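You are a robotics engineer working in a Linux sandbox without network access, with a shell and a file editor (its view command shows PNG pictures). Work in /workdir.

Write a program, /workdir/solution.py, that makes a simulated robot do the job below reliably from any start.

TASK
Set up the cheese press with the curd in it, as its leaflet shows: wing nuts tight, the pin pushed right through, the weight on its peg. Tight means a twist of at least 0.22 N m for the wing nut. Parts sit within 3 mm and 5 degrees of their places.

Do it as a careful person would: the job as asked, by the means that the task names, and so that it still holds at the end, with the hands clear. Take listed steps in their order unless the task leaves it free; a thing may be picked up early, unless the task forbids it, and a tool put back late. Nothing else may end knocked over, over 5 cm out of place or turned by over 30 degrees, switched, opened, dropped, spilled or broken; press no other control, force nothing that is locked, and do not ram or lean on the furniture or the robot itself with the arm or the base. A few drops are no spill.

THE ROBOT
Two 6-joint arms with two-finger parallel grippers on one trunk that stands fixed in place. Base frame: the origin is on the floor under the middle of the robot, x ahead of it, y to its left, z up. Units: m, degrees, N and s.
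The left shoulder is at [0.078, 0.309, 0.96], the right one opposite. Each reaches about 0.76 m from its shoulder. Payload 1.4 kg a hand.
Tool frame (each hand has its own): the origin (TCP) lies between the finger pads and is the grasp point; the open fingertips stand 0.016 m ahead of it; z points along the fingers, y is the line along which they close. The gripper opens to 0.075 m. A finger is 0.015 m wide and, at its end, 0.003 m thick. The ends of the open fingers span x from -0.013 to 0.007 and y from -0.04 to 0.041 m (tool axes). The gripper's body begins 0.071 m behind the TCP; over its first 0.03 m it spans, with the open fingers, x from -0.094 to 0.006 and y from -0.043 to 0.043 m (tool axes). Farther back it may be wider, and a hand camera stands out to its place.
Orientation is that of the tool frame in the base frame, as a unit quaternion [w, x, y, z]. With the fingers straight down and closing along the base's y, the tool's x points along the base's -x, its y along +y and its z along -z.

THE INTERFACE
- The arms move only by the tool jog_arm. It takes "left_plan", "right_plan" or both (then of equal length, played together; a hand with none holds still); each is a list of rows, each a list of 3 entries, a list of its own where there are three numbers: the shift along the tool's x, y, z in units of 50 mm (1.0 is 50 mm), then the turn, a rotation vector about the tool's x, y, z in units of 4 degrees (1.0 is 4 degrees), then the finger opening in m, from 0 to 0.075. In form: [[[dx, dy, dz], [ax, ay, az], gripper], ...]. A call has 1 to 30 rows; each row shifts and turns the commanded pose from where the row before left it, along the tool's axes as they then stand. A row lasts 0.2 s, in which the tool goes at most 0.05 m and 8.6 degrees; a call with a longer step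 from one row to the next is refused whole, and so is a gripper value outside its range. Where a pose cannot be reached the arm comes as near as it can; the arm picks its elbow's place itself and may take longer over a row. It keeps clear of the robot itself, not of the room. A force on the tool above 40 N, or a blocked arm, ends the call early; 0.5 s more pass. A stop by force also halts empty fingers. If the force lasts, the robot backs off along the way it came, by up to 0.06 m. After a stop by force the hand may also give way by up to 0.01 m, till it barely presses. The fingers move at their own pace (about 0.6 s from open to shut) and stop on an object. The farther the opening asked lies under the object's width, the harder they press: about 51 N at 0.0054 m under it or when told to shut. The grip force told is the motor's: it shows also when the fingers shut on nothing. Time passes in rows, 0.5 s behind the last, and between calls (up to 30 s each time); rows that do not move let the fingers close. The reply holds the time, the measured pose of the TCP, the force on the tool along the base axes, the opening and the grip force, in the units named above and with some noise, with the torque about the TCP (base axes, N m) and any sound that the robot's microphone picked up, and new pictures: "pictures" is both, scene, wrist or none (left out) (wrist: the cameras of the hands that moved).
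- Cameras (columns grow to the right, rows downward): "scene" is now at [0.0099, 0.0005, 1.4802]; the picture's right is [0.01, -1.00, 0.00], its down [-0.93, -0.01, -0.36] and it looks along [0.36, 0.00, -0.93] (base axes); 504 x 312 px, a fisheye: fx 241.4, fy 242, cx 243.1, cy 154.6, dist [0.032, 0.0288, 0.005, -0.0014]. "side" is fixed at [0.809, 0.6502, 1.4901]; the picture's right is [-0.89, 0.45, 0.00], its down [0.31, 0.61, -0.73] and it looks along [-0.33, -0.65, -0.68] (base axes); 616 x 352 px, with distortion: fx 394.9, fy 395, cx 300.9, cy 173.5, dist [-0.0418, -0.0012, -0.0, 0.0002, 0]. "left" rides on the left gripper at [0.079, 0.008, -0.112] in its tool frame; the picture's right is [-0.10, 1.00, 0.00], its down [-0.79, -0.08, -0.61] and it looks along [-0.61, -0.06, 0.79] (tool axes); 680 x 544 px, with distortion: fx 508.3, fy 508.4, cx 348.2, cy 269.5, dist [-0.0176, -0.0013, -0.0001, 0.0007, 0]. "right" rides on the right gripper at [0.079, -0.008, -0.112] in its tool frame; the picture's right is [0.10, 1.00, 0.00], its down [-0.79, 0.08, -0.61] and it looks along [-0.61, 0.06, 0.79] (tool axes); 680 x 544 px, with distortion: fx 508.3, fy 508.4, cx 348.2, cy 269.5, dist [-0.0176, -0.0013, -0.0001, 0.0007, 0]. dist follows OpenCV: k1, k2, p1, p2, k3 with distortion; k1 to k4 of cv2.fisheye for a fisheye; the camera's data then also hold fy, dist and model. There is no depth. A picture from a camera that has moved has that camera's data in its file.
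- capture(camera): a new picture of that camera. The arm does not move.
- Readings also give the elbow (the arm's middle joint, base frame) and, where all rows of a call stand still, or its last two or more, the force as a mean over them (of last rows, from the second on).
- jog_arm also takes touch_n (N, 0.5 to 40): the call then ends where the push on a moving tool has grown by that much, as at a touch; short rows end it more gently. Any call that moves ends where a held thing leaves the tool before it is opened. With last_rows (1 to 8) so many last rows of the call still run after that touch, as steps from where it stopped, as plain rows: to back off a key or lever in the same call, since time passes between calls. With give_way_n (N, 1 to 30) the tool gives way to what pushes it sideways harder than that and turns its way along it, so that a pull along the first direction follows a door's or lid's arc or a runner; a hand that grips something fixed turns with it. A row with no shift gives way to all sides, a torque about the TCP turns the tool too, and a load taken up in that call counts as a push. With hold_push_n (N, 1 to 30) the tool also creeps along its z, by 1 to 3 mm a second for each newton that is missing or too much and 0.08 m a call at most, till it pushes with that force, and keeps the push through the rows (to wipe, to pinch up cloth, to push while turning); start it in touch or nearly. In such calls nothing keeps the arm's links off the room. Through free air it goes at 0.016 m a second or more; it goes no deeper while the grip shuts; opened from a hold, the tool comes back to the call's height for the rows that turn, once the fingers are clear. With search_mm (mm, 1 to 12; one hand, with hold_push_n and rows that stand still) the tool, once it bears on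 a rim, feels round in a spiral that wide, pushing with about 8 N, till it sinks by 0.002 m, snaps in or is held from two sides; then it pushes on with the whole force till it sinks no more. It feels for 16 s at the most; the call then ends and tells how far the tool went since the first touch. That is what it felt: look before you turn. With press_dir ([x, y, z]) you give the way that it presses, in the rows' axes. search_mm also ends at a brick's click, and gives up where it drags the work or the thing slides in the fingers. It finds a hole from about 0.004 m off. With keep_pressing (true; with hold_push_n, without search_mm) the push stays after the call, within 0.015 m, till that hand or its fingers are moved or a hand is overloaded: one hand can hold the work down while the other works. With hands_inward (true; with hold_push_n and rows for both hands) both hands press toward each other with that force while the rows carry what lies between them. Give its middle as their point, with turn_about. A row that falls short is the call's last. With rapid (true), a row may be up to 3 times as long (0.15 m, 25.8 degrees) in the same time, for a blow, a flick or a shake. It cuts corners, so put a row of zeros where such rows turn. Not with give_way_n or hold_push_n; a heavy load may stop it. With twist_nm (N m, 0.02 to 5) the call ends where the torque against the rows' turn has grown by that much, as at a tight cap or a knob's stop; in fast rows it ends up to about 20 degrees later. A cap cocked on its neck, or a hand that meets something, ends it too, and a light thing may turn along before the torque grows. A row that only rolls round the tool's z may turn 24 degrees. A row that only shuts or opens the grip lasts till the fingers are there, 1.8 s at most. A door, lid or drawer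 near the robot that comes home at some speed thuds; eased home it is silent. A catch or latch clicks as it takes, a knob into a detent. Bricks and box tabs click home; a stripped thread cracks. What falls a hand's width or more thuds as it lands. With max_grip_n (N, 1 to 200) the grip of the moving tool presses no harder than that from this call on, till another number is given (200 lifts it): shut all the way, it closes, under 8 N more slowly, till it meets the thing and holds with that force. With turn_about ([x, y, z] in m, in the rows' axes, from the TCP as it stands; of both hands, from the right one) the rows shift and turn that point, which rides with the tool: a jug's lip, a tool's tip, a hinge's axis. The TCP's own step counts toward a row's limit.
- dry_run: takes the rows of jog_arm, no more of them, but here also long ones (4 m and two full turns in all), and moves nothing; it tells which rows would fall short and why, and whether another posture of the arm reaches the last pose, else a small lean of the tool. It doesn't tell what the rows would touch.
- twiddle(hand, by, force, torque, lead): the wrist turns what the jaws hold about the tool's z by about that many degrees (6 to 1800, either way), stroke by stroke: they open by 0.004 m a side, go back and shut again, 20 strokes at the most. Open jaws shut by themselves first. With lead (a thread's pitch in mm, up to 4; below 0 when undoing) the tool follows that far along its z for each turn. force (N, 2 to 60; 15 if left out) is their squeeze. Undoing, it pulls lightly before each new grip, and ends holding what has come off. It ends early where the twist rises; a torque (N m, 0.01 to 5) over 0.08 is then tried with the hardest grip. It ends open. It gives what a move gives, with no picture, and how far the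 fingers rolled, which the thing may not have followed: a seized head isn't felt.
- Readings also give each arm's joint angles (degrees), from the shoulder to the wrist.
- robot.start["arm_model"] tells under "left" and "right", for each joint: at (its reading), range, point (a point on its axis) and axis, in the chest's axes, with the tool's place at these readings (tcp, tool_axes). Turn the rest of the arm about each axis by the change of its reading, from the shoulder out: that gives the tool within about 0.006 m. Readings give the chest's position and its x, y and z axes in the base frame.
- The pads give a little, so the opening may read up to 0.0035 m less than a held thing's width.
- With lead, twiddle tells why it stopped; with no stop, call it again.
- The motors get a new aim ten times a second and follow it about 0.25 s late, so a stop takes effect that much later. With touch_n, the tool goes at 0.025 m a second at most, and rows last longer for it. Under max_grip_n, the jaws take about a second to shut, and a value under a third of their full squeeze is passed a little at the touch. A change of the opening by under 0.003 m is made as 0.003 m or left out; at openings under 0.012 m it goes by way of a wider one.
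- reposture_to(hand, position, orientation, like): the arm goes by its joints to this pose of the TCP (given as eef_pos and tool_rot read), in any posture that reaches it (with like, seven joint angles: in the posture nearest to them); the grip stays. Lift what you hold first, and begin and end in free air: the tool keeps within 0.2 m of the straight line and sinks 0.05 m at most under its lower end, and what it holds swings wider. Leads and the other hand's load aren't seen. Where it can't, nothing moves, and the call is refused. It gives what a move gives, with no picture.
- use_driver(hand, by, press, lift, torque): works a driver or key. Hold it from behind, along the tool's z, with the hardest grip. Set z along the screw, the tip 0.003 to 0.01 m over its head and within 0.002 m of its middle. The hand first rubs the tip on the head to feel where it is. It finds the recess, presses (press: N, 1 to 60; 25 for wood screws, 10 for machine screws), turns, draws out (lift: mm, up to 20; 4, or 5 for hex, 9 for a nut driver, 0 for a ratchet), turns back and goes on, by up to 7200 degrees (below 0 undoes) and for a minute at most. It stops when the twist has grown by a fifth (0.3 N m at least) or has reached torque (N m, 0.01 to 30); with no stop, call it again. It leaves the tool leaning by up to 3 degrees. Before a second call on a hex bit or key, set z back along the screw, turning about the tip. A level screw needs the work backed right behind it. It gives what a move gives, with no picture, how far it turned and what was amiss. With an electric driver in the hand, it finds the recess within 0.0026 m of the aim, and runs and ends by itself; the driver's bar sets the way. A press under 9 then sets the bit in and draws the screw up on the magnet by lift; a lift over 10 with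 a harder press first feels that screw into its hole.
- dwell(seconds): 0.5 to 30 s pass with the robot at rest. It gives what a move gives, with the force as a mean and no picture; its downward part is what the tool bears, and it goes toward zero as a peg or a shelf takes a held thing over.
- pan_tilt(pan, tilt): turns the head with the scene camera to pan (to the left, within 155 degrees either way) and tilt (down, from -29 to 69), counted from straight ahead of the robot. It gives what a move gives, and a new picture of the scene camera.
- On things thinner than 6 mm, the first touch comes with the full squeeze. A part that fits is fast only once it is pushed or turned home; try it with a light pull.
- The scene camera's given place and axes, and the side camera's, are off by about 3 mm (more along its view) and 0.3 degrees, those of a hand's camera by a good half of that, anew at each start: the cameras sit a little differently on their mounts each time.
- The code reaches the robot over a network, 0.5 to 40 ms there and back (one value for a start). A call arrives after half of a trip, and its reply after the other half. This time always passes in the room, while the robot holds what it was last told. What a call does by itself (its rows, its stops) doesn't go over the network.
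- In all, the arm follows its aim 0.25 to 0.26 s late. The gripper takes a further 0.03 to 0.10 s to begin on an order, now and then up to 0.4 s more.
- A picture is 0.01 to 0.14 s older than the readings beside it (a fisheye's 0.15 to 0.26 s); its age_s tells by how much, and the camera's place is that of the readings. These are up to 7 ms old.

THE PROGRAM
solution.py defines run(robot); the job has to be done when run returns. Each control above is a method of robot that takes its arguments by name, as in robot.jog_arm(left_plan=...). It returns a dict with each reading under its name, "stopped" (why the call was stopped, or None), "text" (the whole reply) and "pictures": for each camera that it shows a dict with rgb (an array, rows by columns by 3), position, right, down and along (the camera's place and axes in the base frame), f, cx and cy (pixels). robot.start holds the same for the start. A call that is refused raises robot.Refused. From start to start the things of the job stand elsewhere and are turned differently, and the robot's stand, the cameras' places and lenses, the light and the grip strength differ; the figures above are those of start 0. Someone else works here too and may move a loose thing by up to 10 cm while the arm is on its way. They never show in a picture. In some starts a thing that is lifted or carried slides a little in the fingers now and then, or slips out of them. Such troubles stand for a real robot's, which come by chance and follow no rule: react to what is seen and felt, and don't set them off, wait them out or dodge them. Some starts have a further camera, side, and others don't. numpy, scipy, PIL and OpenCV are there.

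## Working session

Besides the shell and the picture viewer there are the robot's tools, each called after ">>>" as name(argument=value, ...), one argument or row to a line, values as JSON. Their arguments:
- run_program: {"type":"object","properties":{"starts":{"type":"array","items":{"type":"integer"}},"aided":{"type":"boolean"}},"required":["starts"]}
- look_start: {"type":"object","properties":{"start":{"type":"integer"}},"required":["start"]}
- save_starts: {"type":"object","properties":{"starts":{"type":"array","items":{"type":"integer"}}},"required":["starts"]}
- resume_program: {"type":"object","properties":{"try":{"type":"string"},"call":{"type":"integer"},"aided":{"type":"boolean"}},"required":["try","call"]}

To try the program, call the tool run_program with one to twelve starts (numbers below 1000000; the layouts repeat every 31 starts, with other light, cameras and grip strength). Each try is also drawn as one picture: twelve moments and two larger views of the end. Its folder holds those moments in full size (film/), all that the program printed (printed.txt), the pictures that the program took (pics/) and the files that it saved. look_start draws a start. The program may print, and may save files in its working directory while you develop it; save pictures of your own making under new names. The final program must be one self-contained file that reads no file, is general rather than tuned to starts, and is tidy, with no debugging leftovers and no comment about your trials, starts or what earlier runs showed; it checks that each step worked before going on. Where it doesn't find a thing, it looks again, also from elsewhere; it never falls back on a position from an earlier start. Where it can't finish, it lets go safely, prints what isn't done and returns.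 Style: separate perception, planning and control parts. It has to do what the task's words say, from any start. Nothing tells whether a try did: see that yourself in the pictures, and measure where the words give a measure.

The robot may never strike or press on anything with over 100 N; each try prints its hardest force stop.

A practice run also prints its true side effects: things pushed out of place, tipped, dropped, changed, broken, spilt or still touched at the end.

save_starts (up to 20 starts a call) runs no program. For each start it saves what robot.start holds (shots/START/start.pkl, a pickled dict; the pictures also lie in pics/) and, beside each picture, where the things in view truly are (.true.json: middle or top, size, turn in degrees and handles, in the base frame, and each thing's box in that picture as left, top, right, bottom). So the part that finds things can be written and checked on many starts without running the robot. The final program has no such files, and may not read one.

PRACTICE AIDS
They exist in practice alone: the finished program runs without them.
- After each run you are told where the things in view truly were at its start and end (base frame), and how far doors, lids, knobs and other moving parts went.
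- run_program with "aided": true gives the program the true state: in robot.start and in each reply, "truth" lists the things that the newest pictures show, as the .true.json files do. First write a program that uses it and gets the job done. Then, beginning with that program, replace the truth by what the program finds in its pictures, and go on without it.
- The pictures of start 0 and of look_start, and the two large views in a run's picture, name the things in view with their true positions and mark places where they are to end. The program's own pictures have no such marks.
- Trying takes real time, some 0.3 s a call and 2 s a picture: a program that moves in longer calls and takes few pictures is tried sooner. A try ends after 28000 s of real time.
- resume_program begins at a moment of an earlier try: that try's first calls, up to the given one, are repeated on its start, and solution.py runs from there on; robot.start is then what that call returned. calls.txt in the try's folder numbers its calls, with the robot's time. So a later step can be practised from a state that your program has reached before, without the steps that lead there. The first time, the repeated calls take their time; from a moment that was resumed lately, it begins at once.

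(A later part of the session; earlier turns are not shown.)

>>> run_program(
  starts=[4],
  aided=true,
)

```text
start 4: the program ran to its end; ended at 175 s after 78 calls; force stops 0; side effects: none; picture: runs/006_start4/film.png
truly, at the start (base frame, m): cheese press base middle [0.49, -0.005, 0.817], turned -176.0 degrees; whey dish middle [0.581, 0.387, 0.759], turned -115.0 degrees; cheese mould middle [0.597, 0.222, 0.776], turned 178.0 degrees; cheese curd middle [0.362, 0.333, 0.77], turned 171.0 degrees; round follower middle [0.478, 0.298, 0.763], turned 4.0 degrees; press pillar middle [0.464, 0.22, 0.796], turned 134.0 degrees; press pillar middle [0.37, 0.244, 0.796], turned 19.0 degrees; press bridge middle [0.48, -0.3, 0.78], turned -90.0 degrees; press plunger middle [0.33, 0.22, 0.769], turned 5.0 degrees; press lever middle [0.559, -0.222, 0.769], turned 73.0 degrees; pivot pin middle [0.297, -0.233, 0.758], turned 77.0 degrees; iron weight middle [0.296, -0.445, 0.76], turned 89.0 degrees; wing nut middle [0.39, -0.197, 0.759], turned 88.0 degrees; wing nut middle [0.424, -0.271, 0.759], turned -47.0 degrees; lever board middle [0.445, -0.3, 0.745], turned -90.0 degrees; curd board middle [0.491, 0.306, 0.753], turned -82.0 degrees
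truly, at the end (base frame, m): cheese press base middle [0.49, -0.005, 0.817], turned -176.0 degrees; whey dish middle [0.581, 0.387, 0.759], turned -115.0 degrees; cheese mould middle [0.597, 0.222, 0.776], turned 178.0 degrees; cheese curd middle [0.362, 0.333, 0.77], turned 171.0 degrees; round follower middle [0.478, 0.298, 0.763], turned 4.0 degrees; press pillar middle [0.464, 0.22, 0.796], turned 134.0 degrees; press pillar middle [0.37, 0.244, 0.796], turned 19.0 degrees; press bridge middle [0.48, -0.3, 0.78], turned -90.0 degrees; press plunger middle [0.33, 0.22, 0.769], turned 5.0 degrees; press lever middle [0.559, -0.222, 0.769], turned 73.0 degrees; pivot pin middle [0.297, -0.233, 0.758], turned 77.0 degrees; iron weight middle [0.296, -0.445, 0.76], turned 89.0 degrees; wing nut middle [0.39, -0.197, 0.759], turned 88.0 degrees; wing nut middle [0.424, -0.271, 0.759], turned -47.0 degrees; lever board middle [0.445, -0.3, 0.745], turned -90.0 degrees; curd board middle [0.491, 0.306, 0.753], turned -82.0 degrees
2.  -6.9] [-1.27  2.68 -0.72] dq [-0.2  1.2  0.6  0.9 -1.  -0.9] F [1.5, 0.3, -2.0] None 
survey left t 134.3 err [-1.7 -2.6  3.2] [-1.47 -1.37  1.67] dq [-0.1 -1.5  1.2 -1.  -1.3  1.3] F [-9.4, 3.1, -0.5] None 
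survey left t 138.5 err [-2.4  0.9 -9. ] [ 0.78  1.86 -1.58] dq [ 0.3  1.9 -1.1  1.1  0.9 -1.2] F [7.6, 0.6, 0.6] None 
survey left t 140.5 err [ -1.5  -0.9 -13.1] [-0.92  1.68  1.26] dq [-0.4  1.9  0.4 -0.6 -0.7  1.1] F [3.6, 0.6, -2.2] None 
survey left t 143.8 err [-1.6  1.1  3.8] [-1.32 -1.34  1.76] dq [-0.5 -1.6  1.2 -1.  -1.2  1.2] F [-7.8, 2.7, -1.2] None 
survey left t 146.0 err [-3.4  1.7 -5.3] [0.98 2.19 0.43] dq [ 0.3  1.2 -0.8  1.3  1.4  0.4] F [5.1, -0.6, 0.8] None 
survey left t 147.4 err [-1.5  1.7  0. ] [ 1.75 -0.9  -0.79] dq [ 0.3 -1.2  1.  -0.9  1.4 -0.7] F [-5.4, -2.6, -0.9] None 
survey left t 148.9 err [-1.7 -1.1  1.2] [-1.03 -1.08 -1.58] dq [-0.2 -1.3  1.6 -1.1 -1.3 -1.6] F [-4.8, 0.7, -1.5] None 
survey left t 150.7 err [-1.6 -3.5  0.4] [-1.78 -0.26 -0.46] dq [ 0.  -1.3  1.7 -1.5 -1.4 -0.6] F [-7.9, 4.0, -1.1] None 
survey left t 152.4 err [-2.3  1.7  0.5] [1.22 0.98 0.38] dq [ 0.3  0.6 -0.6  1.2  1.   0.6] F [3.8, -2.0, 0.6] None 
survey left t 154.8 err [-1.5 -3.3  1.7] [-1.45 -1.21 -1.35] dq [ 0.4 -1.4  1.4 -1.2 -0.8 -1.4] F [-6.3, 0.1, -1.3] None 
survey left t 156.3 err [-1.9  2.  -5.4] [ 0.87  1.31 -1.57] dq [ 0.3  1.6 -0.9  0.8  1.1 -1. ] F [6.3, -0.7, -1.7] None 
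survey left t 159.7 err [-2.4 -0.6 -3.3] [-0.23  1.45  1.69] dq [-0.5  1.2 -0.6  0.7 -1.2  1. ] F [4.5, -3.3, -0.5] None 
 left t 162.3 err [-1.4  2.4 -1.2] [ 1.1   1.24 -0.97] dq [ 0.2  0.9 -0.6  1.1  0.8 -1.1] F [5.0, -0.1, 1.7] None 
survey left t 164.8 err [-0.8  2.9  4.5] [0.34 0.03 1.79] dq [ 0.  -0.5 -0.4  0.9  1.1  1.5] F [0.3, 0.9, 0.8] None 
survey left t 166.2 err [-0.3  0.7  1.5] [ 0.46 -1.94 -0.93] dq [ 0.5 -1.2  1.5 -1.4  1.  -1. ] F [-5.9, 2.3, -2.0] None 
survey left t 168.2 err [-7.3 -1.3  3.7] [ 0.07  0.28 -2.14] dq [ 0.3 -0.9  0.5  0.8 -1.  -1.5] F [-7.0, 3.3, -2.6] None 
survey left t 169.8 err [-2.3 -4.7  7.7] [-1.19 -1.12  0.54] dq [ 0.5 -1.6  1.1 -1.2 -0.1  1.2] F [-8.0, 2.9, -3.9] None 
survey left t 171.6 err [ 1.6 -5.2 12.5] [-2.73 -1.27 -1.2 ] dq [-0.  -1.8 -0.2 -1.  -1.1 -1.2] F [-0.9, -0.6, 2.1] None 
survey left t 172.7 err [ 0.   4.9 -8.4] [2.16 0.89 1.46] dq [-0.2  1.2  0.3  0.5  1.2  1.2] F [6.9, -4.5, 1.7] None 
 left t 175.5 err [-1.2 -4.3 -0.5] [-0.94  0.94  0.26] dq [ 0.4  0.6 -0.2  0.6 -0.7  0.8] F [2.6, -1.3, 2.6] None
```

```bash
cd /workdir; grep -c . runs/006_start4/printed.txt; grep -E "stopped|SHORT|unre" runs/006_start4/printed.txt | cut -c1-250;  python3 -c "
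import cv2,numpy as np,glob
fs=sorted(glob.glob('runs/006_start4/pics/*_right.png'))
ims=[cv2.imread(f)[::-1,::-1][200:] for f in fs[1:4]]
cv2.imwrite('tmp/a.png',cv2.resize(np.vstack(ims),None,fx=1.6,fy=1.6,interpolation=cv2.INTER_CUBIC))"
```

```text
75
```

View /workdir/tmp/a.png

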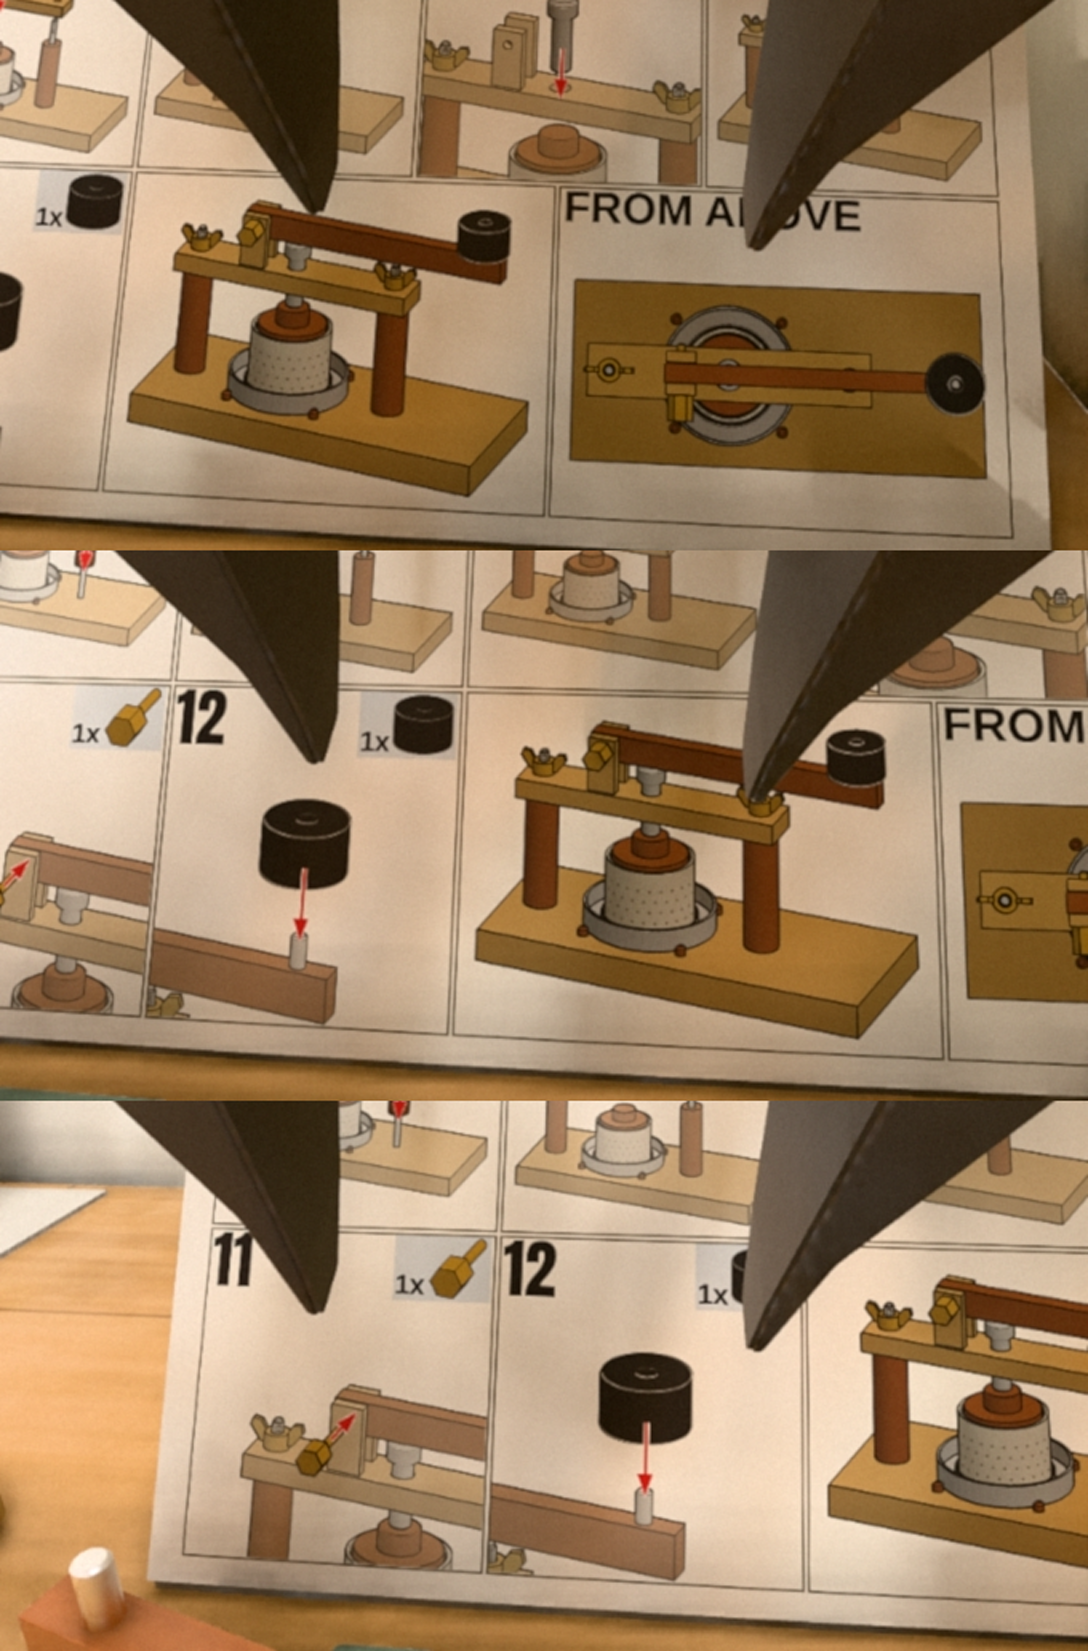

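```bash
cd /workdir
python3 -c "
import cv2,numpy as np,glob
for h in ('right','left'):
  fs=sorted(glob.glob(f'runs/006_start4/pics/*_{h}.png'))[4 if h=='right' else 1:]
  ims=[]
  for f in fs:
    im=cv2.resize(cv2.imread(f)[::-1,::-1][130:],None,fx=0.5,fy=0.5,interpolation=cv2.INTER_AREA); cv2.putText(im,f.split('/')[-1][:3],(3,15),0,0.5,(0,255,255),1); ims.append(im)
  while len(ims)%6: ims.append(ims[0]*0)
  cv2.imwrite(f'tmp/{h}.png',np.vstack([np.hstack(ims[i:i+6]) for i in range(0,len(ims),6)]))"
```

```text
(no output)
```

View /workdir/tmp/right.png

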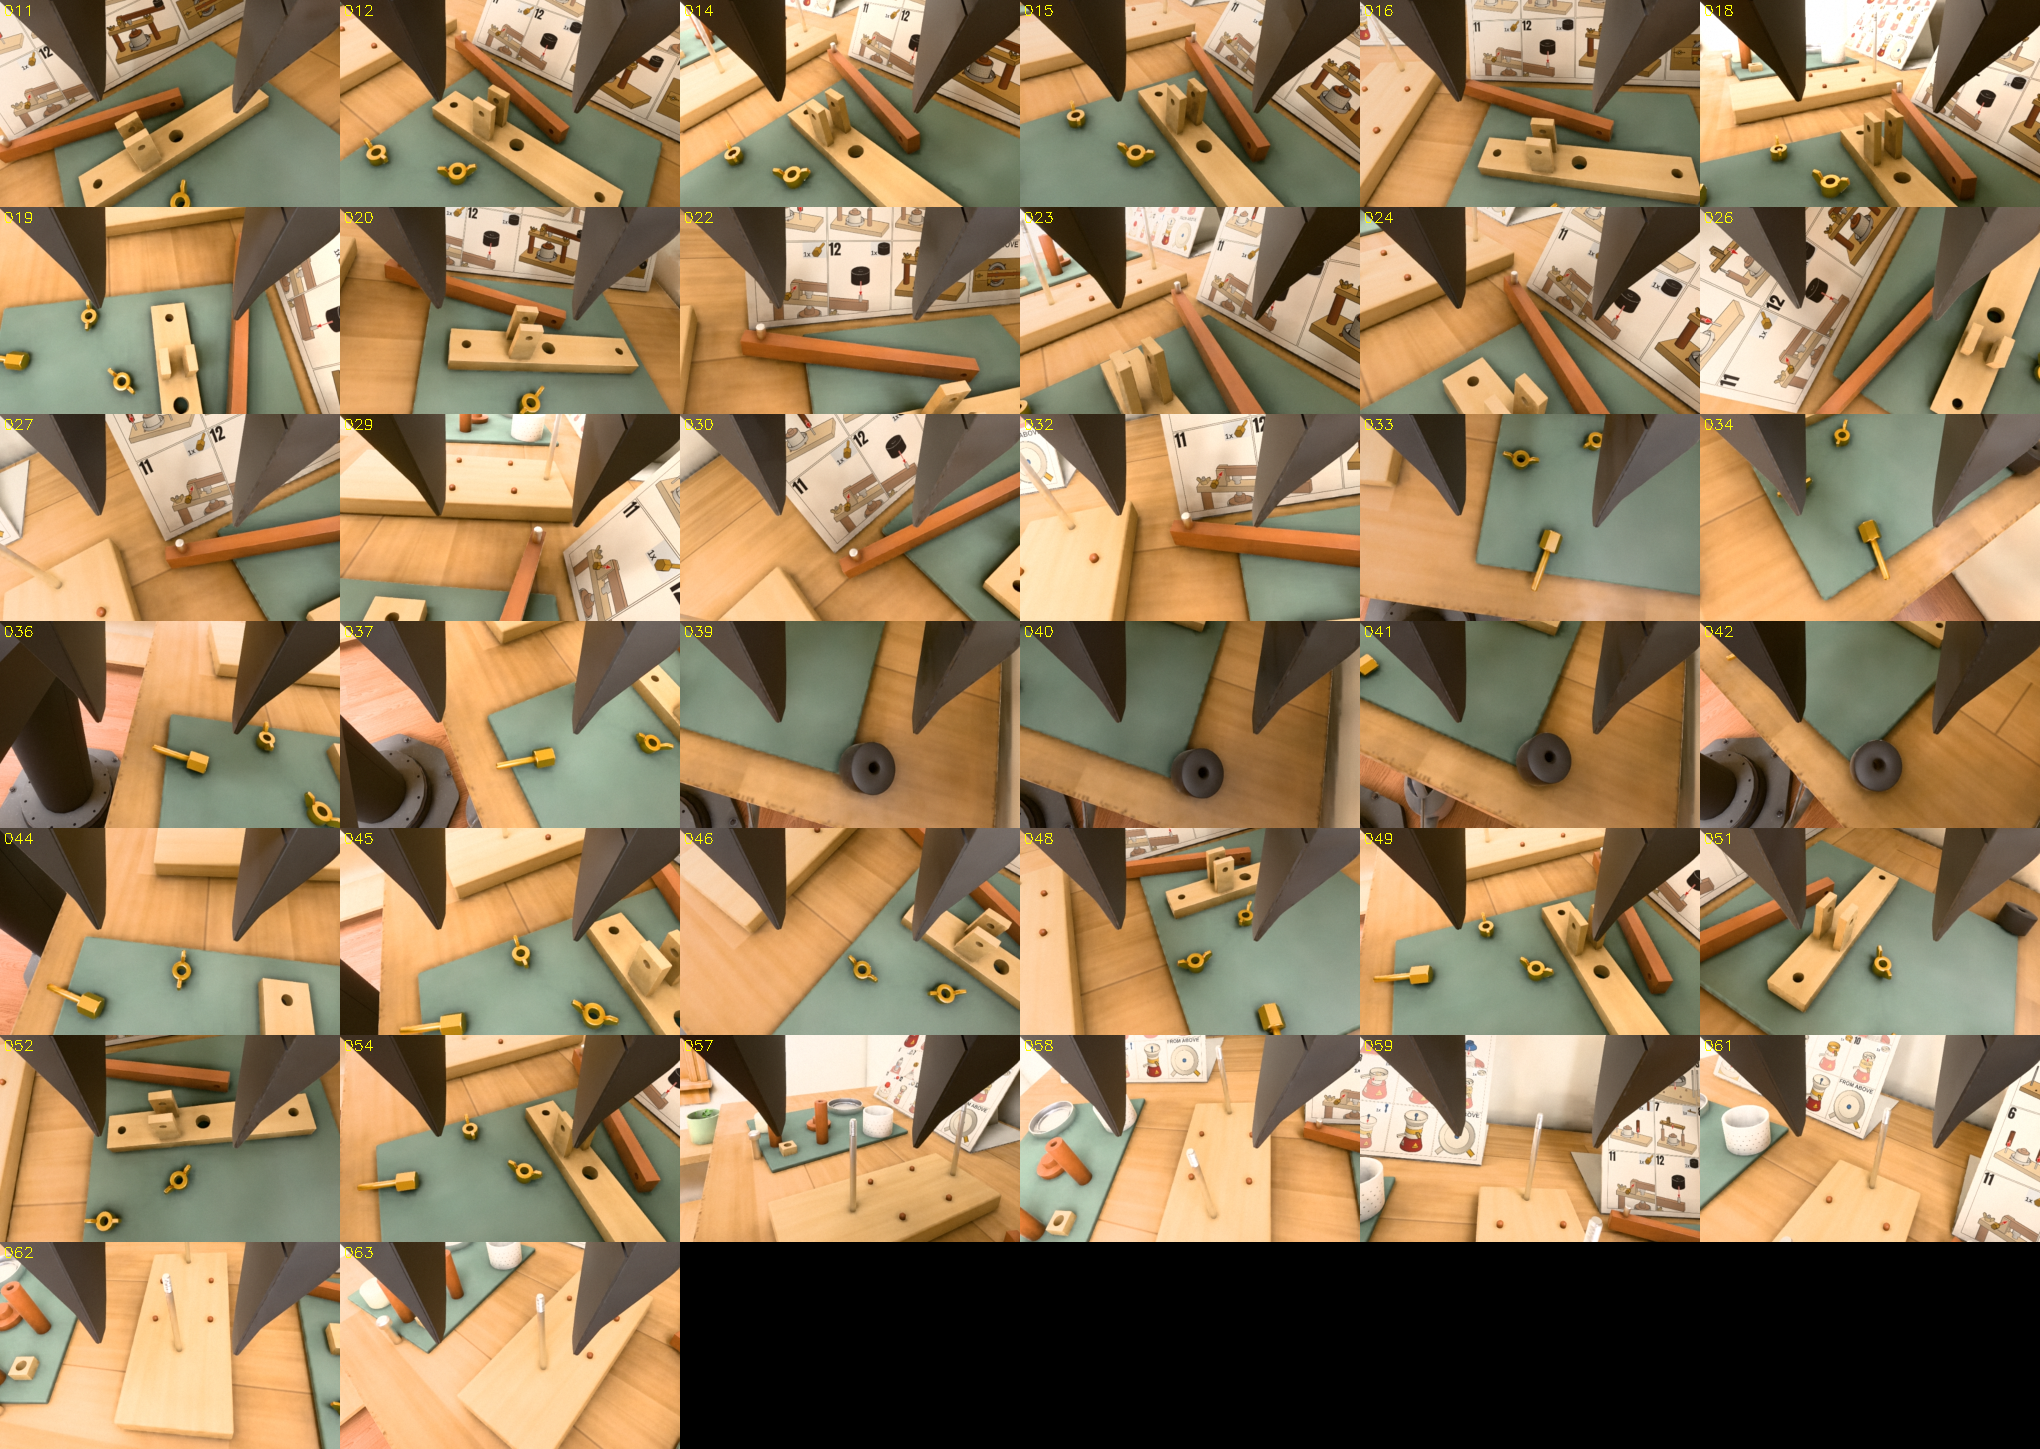

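View /workdir/tmp/left.png

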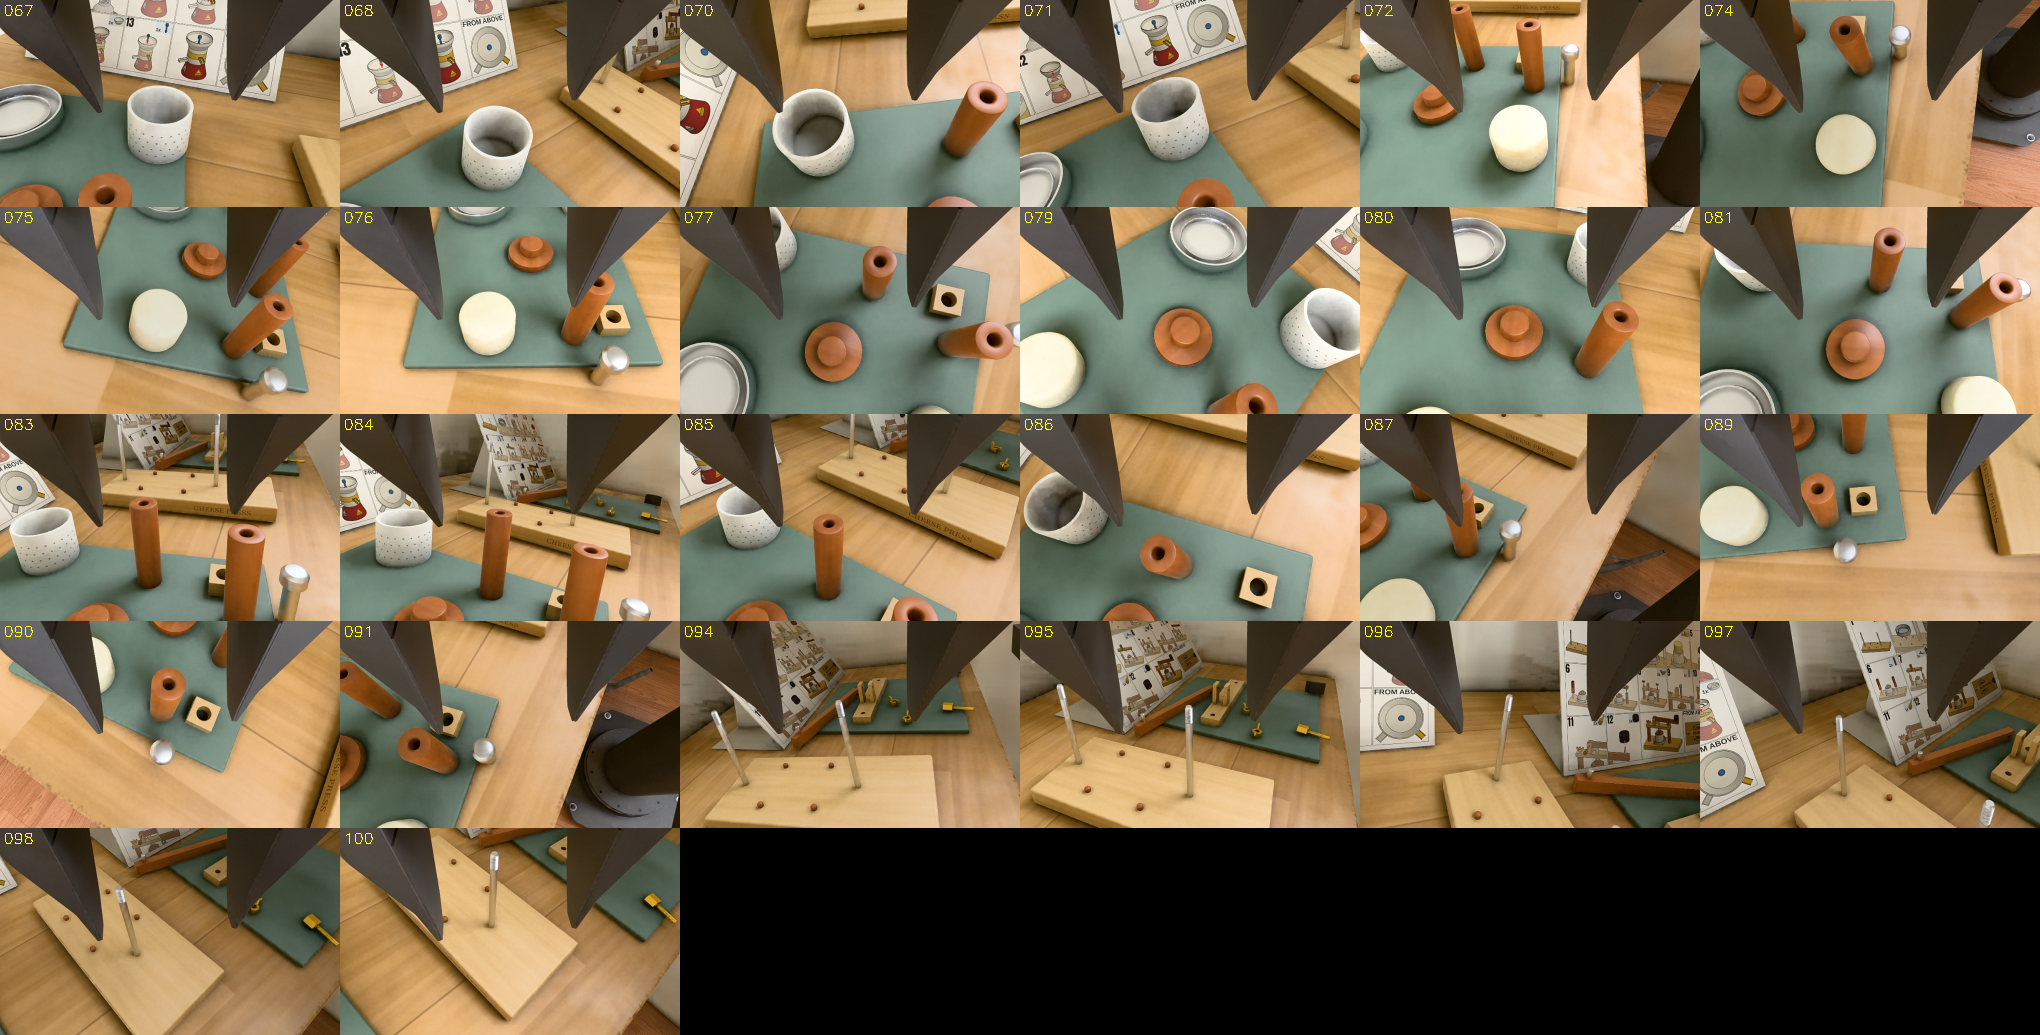

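```bash
cd /workdir; cat > tmp/sfm.py <<'EOF'
import sys; sys.path.insert(0,'dev')
from xlib import *
import scipy.sparse as sp
from scipy.optimize import least_squares
np.set_printoptions(suppress=True,precision=3,linewidth=170)
V=[]
for run,hs in (('006',('left','right')),('005',('left',))):
  for tag,r in pickle.load(open(f'runs/{run}_start4/log.pkl','rb')):
    for h in hs:
        if h in r.get('pictures',{}): V.append(dict(h=h,cam=Cam(r['pictures'][h]),r={k:v for k,v in r.items() if k!='pictures'}))
print(len(V))
masks={}
for h in('left','right'):
    g=np.array([cv2.cvtColor(v['cam'].rgb,cv2.COLOR_RGB2GRAY) for v in V if v['h']==h])
    m=(np.percentile(g,70,axis=0)<105).astype(np.uint8); m[:170]=0
    m=cv2.dilate(cv2.morphologyEx(m,cv2.MORPH_CLOSE,np.ones((15,15))),np.ones((17,17))); m[440:]=1; masks[h]=1-m
cv2.imwrite('tmp/a.png',np.hstack([masks['left'],masks['right']])*255)
sift=cv2.SIFT_create(1500,contrastThreshold=0.012)
for v in V:
    g=cv2.cvtColor(v['cam'].rgb,cv2.COLOR_RGB2GRAY)
    kp,de=sift.detectAndCompute(g,masks[v['h']])
    v['uv']=np.array([k.pt for k in kp])-0.25; de=np.sqrt(de/de.sum(1,keepdims=True)); v['de']=de.astype(np.float32)
    v['n']=v['cam'].norm(v['uv'])
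print([len(v['uv']) for v in V])
M=[]
for i in range(len(V)):
    for j in range(i):
        a,b=V[i],V[j]
        D=2-2*a['de']@b['de'].T
        k=D.argmin(1); s=np.partition(D,1,axis=1)[:,:2]
        ok=(s[:,0]<0.55*s[:,1])&(D.argmin(0)[k]==np.arange(len(k)))
        ia=np.nonzero(ok)[0]; ib=k[ok]
        if len(ia)<10: continue
        E,m=cv2.findEssentialMat(a['n'][ia],b['n'][ib],np.eye(3),cv2.RANSAC,0.999,1.0/500)
        if m is None or m.sum()<10: continue
        m=m.ravel()>0; M.append((i,j,ia[m],ib[m]))
print(len(M))
pickle.dump((V,M,masks),open('tmp/sfm.pkl','wb'))
cnt=np.zeros(len(V),int)
for i,j,a,b in M: cnt[i]+=len(a); cnt[j]+=len(a)
print(cnt)
EOF
time python3 tmp/sfm.py
```

```text
93
[1232, 1267, 1224, 979, 1057, 987, 1038, 969, 1140, 489, 939, 1021, 1132, 1000, 1018, 938, 812, 917, 816, 300, 499, 545, 717, 411, 377, 687, 650, 520, 526, 496, 580, 568, 552, 511, 546, 1061, 922, 1195, 1086, 562, 669, 553, 671, 331, 519, 354, 616, 382, 276, 286, 395, 356, 223, 852, 988, 592, 303, 545, 283, 580, 536, 922, 998, 892, 1010, 585, 495, 771, 850, 875, 878, 662, 698, 436, 564, 797, 700, 525, 640, 748, 894, 546, 654, 677, 659, 833, 726, 674, 500, 558, 866, 652, 690]
1202
[1227 1873 2050 1908 2097 1451 1768 2062  905  702 1512 2016 1482 1864 2136 1506  821 1885 1173   37   49   62   51   89   96   47   55   36  130   88  731  558   89
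  407  505  266 1240 2591 1879  116  126  744  941  369  949   53   93  261  211   27  145  287   15  727  668  634   36  383  178  262  193 1032 1371 1843 1468  701
  347 1986  982 1334 1043  732  523  404  139 1136  649  441  170 1046 1453  318  665  429  557  800  596  825  454  860  996  639  971]
real	0m53.425s
user	1m36.940s
sys	0m2.457s
```

```bash
cd /workdir; cat > tmp/ba.py <<'EOF'
import sys; sys.path.insert(0,'dev')
from xlib import *
import scipy.sparse as sp
np.set_printoptions(suppress=True,precision=2,linewidth=170)
V,M,masks=pickle.load(open('tmp/sfm.pkl','rb'))
par={}
def find(a):
    while par.setdefault(a,a)!=a: par[a]=par[par[a]]; a=par[a]
    return a
for i,j,a,b in M:
    # rough gate with prior poses
    ra=np.c_[V[i]['n'][a],np.ones(len(a))]@V[i]['cam'].R.T; rb=np.c_[V[j]['n'][b],np.ones(len(a))]@V[j]['cam'].R.T
    ra/=np.linalg.norm(ra,axis=1)[:,None]; rb/=np.linalg.norm(rb,axis=1)[:,None]
    n=np.cross(ra,rb); d=np.abs(n@(V[i]['cam'].p-V[j]['cam'].p))/np.linalg.norm(n,axis=1)
    for x,y,dd in zip(a,b,d):
        if dd<0.05: par[find((i,x))]=find((j,y))
tr={}
for k in list(par): tr.setdefault(find(k),[]).append(k)
tr=[t for t in tr.values() if len(t)>=2 and len(set(i for i,_ in t))==len(t)]
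R=np.array([v['cam'].R for v in V]); P=np.array([v['cam'].p for v in V]); R0=R.copy(); P0=P.copy()
X=[];ci=[];pi=[];ob=[]
for t in tr:
    A=np.zeros((3,3)); b=np.zeros(3); ds=[]
    for i,k in t:
        d=R[i]@np.r_[V[i]['n'][k],1]; d/=np.linalg.norm(d); W=np.eye(3)-np.outer(d,d); A+=W; b+=W@P[i]; ds.append(d)
    ds=np.array(ds)
    if (ds@ds.T).min()>np.cos(np.radians(8)): continue
    x=np.linalg.solve(A,b)
    if min(((x-P[i])@R[i][:,2]) for i,k in t)<0.09: continue
    for i,k in t: ci.append(i); pi.append(len(X)); ob.append(V[i]['n'][k])
    X.append(x)
X=np.array(X); ci=np.array(ci); pi=np.array(pi); ob=np.array(ob); print(len(X),len(ci))
def skew(v):
    S=np.zeros(v.shape[:-1]+(3,3)); S[...,0,1]=-v[...,2]; S[...,0,2]=v[...,1]; S[...,1,2]=-v[...,0]; return S-np.swapaxes(S,-1,-2)
N=len(V)
for it,c in enumerate([20]*4+[8]*4+[3]*5+[1.]*12):
    D=X[pi]-P[ci]; Q=np.einsum('nji,nj->ni',R[ci],D); z=np.maximum(Q[:,2],0.03)
    r=(Q[:,:2]/z[:,None]-ob)*508
    e=np.linalg.norm(r,axis=1); w=1/(1+(e/c)**2)**(1 if c>1 else 1)/max(c*0.4,0.4)
    Jq=np.zeros((len(r),2,3)); Jq[:,0,0]=Jq[:,1,1]=508/z; Jq[:,:,2]=-508*Q[:,:2]/z[:,None]**2
    Jx=Jq@np.swapaxes(R[ci],1,2)*w[:,None,None]; Jc=np.concatenate([-Jx,Jx@skew(D)],2); rw=r*w[:,None]
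    rows=np.arange(2*len(r)).reshape(-1,2,1)
    A=sp.csr_matrix((Jc.ravel(),(np.broadcast_to(rows,Jc.shape).ravel(),np.broadcast_to((ci*6)[:,None,None]+np.arange(6),Jc.shape).ravel())),shape=(2*len(r),6*N))
    B=sp.csr_matrix((Jx.ravel(),(np.broadcast_to(rows,Jx.shape).ravel(),np.broadcast_to((pi*3)[:,None,None]+np.arange(3),Jx.shape).ravel())),shape=(2*len(r),3*len(X)))
    Hx=np.zeros((len(X),3,3)); np.add.at(Hx,pi,np.swapaxes(Jx,1,2)@Jx); Hx+=np.eye(3)*100
    Hi=sp.bsr_matrix((np.linalg.inv(Hx),np.arange(len(X)),np.arange(len(X)+1)))
    W=A.T@B; pw=np.tile([1/0.01**2]*3+[1/0.06**2]*3,N)
    pr=np.c_[P-P0,Rot.from_matrix(R@np.swapaxes(R0,1,2)).as_rotvec()].ravel()
    S=(A.T@A-W@Hi@W.T).toarray()+np.diag(pw); gx=B.T@rw.ravel(); g=A.T@rw.ravel()+pw*pr-W@(Hi@gx)
    dc=-np.linalg.solve(S,g); dx=-(Hi@(gx+W.T@dc)).reshape(-1,3); dc=dc.reshape(-1,6)
    P+=dc[:,:3]; R=Rot.from_rotvec(dc[:,3:]).as_matrix()@R; X+=dx
print(np.median(e),(e<1.5).mean())
good=np.bincount(pi,e<1,len(X))>=3
C=np.linalg.inv(S)
# table plane
sel=good&(np.abs(X[:,2]-0.74)<0.03)&(X[:,0]<0.68)
best=None
rng=np.random.default_rng(0); Y=X[sel]
for k in range(2000):
    s=Y[rng.choice(len(Y),3,False)]; n=np.cross(s[1]-s[0],s[2]-s[0]); n/=np.linalg.norm(n)*np.sign(n[2]); m=np.abs((Y-s[0])@n)<0.0008
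    if best is None or m.sum()>best.sum(): best=m
c=Y[best].mean(0); n=np.linalg.svd(Y[best]-c,full_matrices=False)[2][2]; n*=np.sign(n[2]); print('plane',best.sum(),len(Y),c*1000,np.degrees(n))
Ra=rv(np.cross(n,[0,0,1])); ta=np.r_[c[:2],0.74]-Ra@c
X=X@Ra.T+ta; P=P@Ra.T+ta; R=Ra@R
h,b=np.histogram(X[good&(X[:,0]<0.66),2],np.arange(0.73,0.80,0.001)); print([(round(x,3),y) for x,y in zip(b.tolist(),h.tolist()) if y>8])
for i,v in enumerate(V):
    hh=v['h']; pt=np.array(v['r'][hh+'_eef_pos']); Rt=quat2R(v['r'][hh+'_tool_rot'])
    dR=R[i]@R0[i].T; ptrue=P[i]+dR@(pt-P0[i]); v['R']=R[i]; v['P']=P[i]; v['nin']=int(((ci==i)&(e<1)).sum())
    if i%2==0: print(i,hh[0],v['nin'],'dp',(ptrue-pt)*1000,'rot tool',np.degrees(Rt.T@Rot.from_matrix(dR).as_rotvec()),'q',np.array(v['r'][hh+'_joint angles'])[[0,1,3,4,5,6]].round(0))
pickle.dump((V,X[good]),open('tmp/ba.pkl','wb'))
EOF
time python3 tmp/ba.py
```

```text
3734 14308
0.24487182984658634 0.864691081912217
plane 96 451 [418.86  90.7  741.44] [-0.4   0.48 57.29]
[(0.738, 13), (0.739, 51), (0.74, 53), (0.741, 30), (0.742, 9), (0.751, 11), (0.752, 12), (0.753, 18), (0.755, 21), (0.756, 13), (0.757, 20), (0.758, 13), (0.759, 14), (0.76, 12), (0.761, 12), (0.762, 13), (0.763, 15), (0.764, 20), (0.765, 21), (0.766, 21), (0.767, 16), (0.768, 14), (0.769, 17), (0.77, 22), (0.771, 12), (0.772, 22), (0.773, 20), (0.774, 16), (0.775, 18), (0.776, 12), (0.777, 14), (0.778, 14), (0.779, 17), (0.78, 19), (0.781, 12), (0.782, 18), (0.784, 19), (0.786, 9), (0.788, 12), (0.791, 10)]
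0 r 278 dp [ 6.51  0.07 -1.03] rot tool [-2.26 -0.1   2.11] q [-12.  46.  67.  36.  85. -10.]
2 r 379 dp [ 4.53  0.6  -2.29] rot tool [-2.31 -0.1   1.85] q [ 9. 46. 70. 34. 94.  7.]
4 r 244 dp [ 6.49 -0.36 -2.41] rot tool [-1.55 -1.73  2.72] q [  0.  18. 103.  45.  88. -33.]
6 r 242 dp [ 3.59  0.29 -1.91] rot tool [-1.44 -1.89  2.39] q [ -4.  20. 106.  42.  79. -56.]
8 r 126 dp [4.83 1.24 0.79] rot tool [-0.71 -1.71  2.56] q [-15.  21. 106.  45.  56. -74.]
10 r 184 dp [ 5.06 -3.87 -4.91] rot tool [-1.82  0.18  2.05] q [ 18.  27.  91.  55. 109.  25.]
12 r 184 dp [ 3.64  1.46 -0.34] rot tool [-0.9  -1.41  2.55] q [ -6.  41.  77.  55.  61. -58.]
14 r 334 dp [ 7.54 -2.38 -0.39] rot tool [-1.37  0.96  1.22] q [-5. 58. 43. 77. 68. 57.]
16 r 122 dp [-0.01  1.39 -3.14] rot tool [-0.37 -1.63  2.36] q [ 10.  52.  54.  66.  72. -78.]
18 r 155 dp [ 3.53 -2.82 -2.01] rot tool [-1.59  0.8   2.72] q [14. 51. 60. 55. 82. 18.]
20 r 18 dp [12.2  -1.67  0.15] rot tool [0.12 1.82 2.07] q [  9.  22. 107.  64.  87.  45.]
22 r 29 dp [ 3.63 -1.8  -4.92] rot tool [-1.16 -1.6   1.39] q [ 30.   6. 124.  53.  98. -30.]
24 r 27 dp [10.6  -1.33 -7.  ] rot tool [-0.91 -5.02  3.12] q [-12.  22. 106.  64. 106. -25.]
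26 r 37 dp [20.96  3.38  0.63] rot tool [-0.26 -1.46  2.32] q [-19.  13. 115.  57.  97. -59.]
28 r 67 dp [ 4.63 -0.93 -3.43] rot tool [-0.38 -1.34  1.57] q [ 13.  26.  97.  62.  82. -56.]
30 r 104 dp [ 4.45 -2.35 -2.86] rot tool [-1.35  0.36  1.56] q [ 17.   9. 117.  44.  91.  40.]
32 r 17 dp [10.68 -2.98  1.31] rot tool [-0.17  2.03  2.39] q [ 12.  41.  73.  77. 103.  78.]
34 r 90 dp [ 2.83 -0.63 -2.19] rot tool [-0.82 -1.78  2.8 ] q [  3.  18. 105.  54.  85. -62.]
36 r 156 dp [ 2.63 -2.09 -3.38] rot tool [-1.61 -0.29  1.51] q [32. 34. 62. 71. 81. 20.]
38 r 284 dp [ 1.23 -0.67 -5.94] rot tool [-1.44 -0.14  2.31] q [ 36.  49.  38.  72. 101.   7.]
40 r 36 dp [ 0.59 -1.67 -4.11] rot tool [-1.3  -0.73  2.23] q [36. 33. 66. 77. 83. -5.]
42 l 146 dp [-3.55 -2.38 -0.18] rot tool [1.07 0.22 0.03] q [  1.  61.  28.  81.  75. -27.]
44 l 114 dp [-2.86  0.71 -0.81] rot tool [0.97 1.89 1.24] q [ 17.  38.  79.  44. 104.   4.]
46 l 20 dp [-1.13 -7.09 -2.15] rot tool [ 1.5  -0.77  1.07] q [ 22.  12. 118.  55. 114. -46.]
48 l 54 dp [-3.06 -8.33  1.58] rot tool [0.97 1.05 0.35] q [ -3.   9. 116.  53.  92.  11.]
50 l 40 dp [-2.34 -4.87  0.77] rot tool [-0.59  1.5   0.81] q [-7. 32. 86. 58. 82. 54.]
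52 l 13 dp [ 1.97 -5.86  1.42] rot tool [ 3.76  0.64 -1.51] q [ 14.  45.  67.  76. 105. -60.]
54 l 154 dp [-2.11 -6.04  1.74] rot tool [ 0.21 -0.86  0.29] q [-14.  18. 108.  48.  51. -65.]
56 l 16 dp [ 1.28 -6.03 -1.33] rot tool [ 1.37 -0.26  0.76] q [ 26.  46.  64.  76. 108. -28.]
58 l 51 dp [ 1.01 -5.05  1.79] rot tool [1.35 0.23 1.02] q [12. 31. 89. 75. 84. 19.]
60 l 42 dp [ 0.13 -4.85 -0.72] rot tool [ 1.76  0.06 -0.1 ] q [ 33.  19. 105.  67. 102. -24.]
62 l 221 dp [ 0.33 -1.74 -0.24] rot tool [0.5  0.33 0.8 ] q [ 29.  13.  96.  47.  76. -26.]
64 l 219 dp [-0.7  -1.5  -0.95] rot tool [0.62 0.87 0.27] q [28. 35. 59. 59. 86. -5.]
66 l 90 dp [ 2.51  1.21 -0.43] rot tool [ 0.32  1.28 -0.34] q [39. 36. 65. 78. 87.  3.]
68 l 159 dp [-2.29 -4.97  0.91] rot tool [ 0.52 -0.3  -0.31] q [-10.   8. 103.  56.  64. -35.]
70 l 222 dp [-3.06 -1.1  -0.63] rot tool [-1.36  1.6   1.37] q [ 22.  25.  80.  60. 111.  77.]
72 l 91 dp [ 0.06 -8.53  0.8 ] rot tool [ 1.47 -0.13 -0.31] q [  3.   9.  93.  84.  88. -19.]
74 l 26 dp [-0.64 -8.02 -0.46] rot tool [ 0.6  -1.08 -0.11] q [-21.  25.  79.  80.  82. -69.]
76 l 108 dp [ 1.44 -1.16 -0.8 ] rot tool [-0.37  1.76  1.28] q [ 58.   6. 104.  65. 108.  53.]
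78 l 41 dp [-3.69 -8.22  1.  ] rot tool [-1.11  1.63  1.28] q [ 14.  -9. 117.  64. 104.  81.]
80 l 221 dp [-2.14  0.57 -2.19] rot tool [-0.75  1.62  1.82] q [ 42.  -1. 115.  45. 108.  59.]
82 l 87 dp [ 0.48 -0.75  1.74] rot tool [0.2  1.2  0.65] q [16. 25. 75. 76. 84. 46.]
84 l 92 dp [-2.54 -4.99  0.03] rot tool [-1.41  1.41  1.29] q [ 27.   7. 102.  66. 113.  85.]
86 l 162 dp [-0.51 -0.95 -2.82] rot tool [1.01 0.94 0.7 ] q [ 45. -11. 124.  39.  90. -21.]
88 l 94 dp [ 1.81 -2.85  0.44] rot tool [ 0.47 -0.72 -0.32] q [ 24.  14.  89.  78.  72. -47.]
90 l 147 dp [ 2.86  0.64 -2.53] rot tool [-1.41  1.34  1.52] q [ 73.  16.  91.  69. 116.  83.]
92 l 170 dp [-0.17 -1.55 -0.49] rot tool [0.98 0.37 0.16] q [ 28.   8.  94.  65.  75. -25.]
real	0m2.105s
user	0m2.111s
sys	0m0.271s
```

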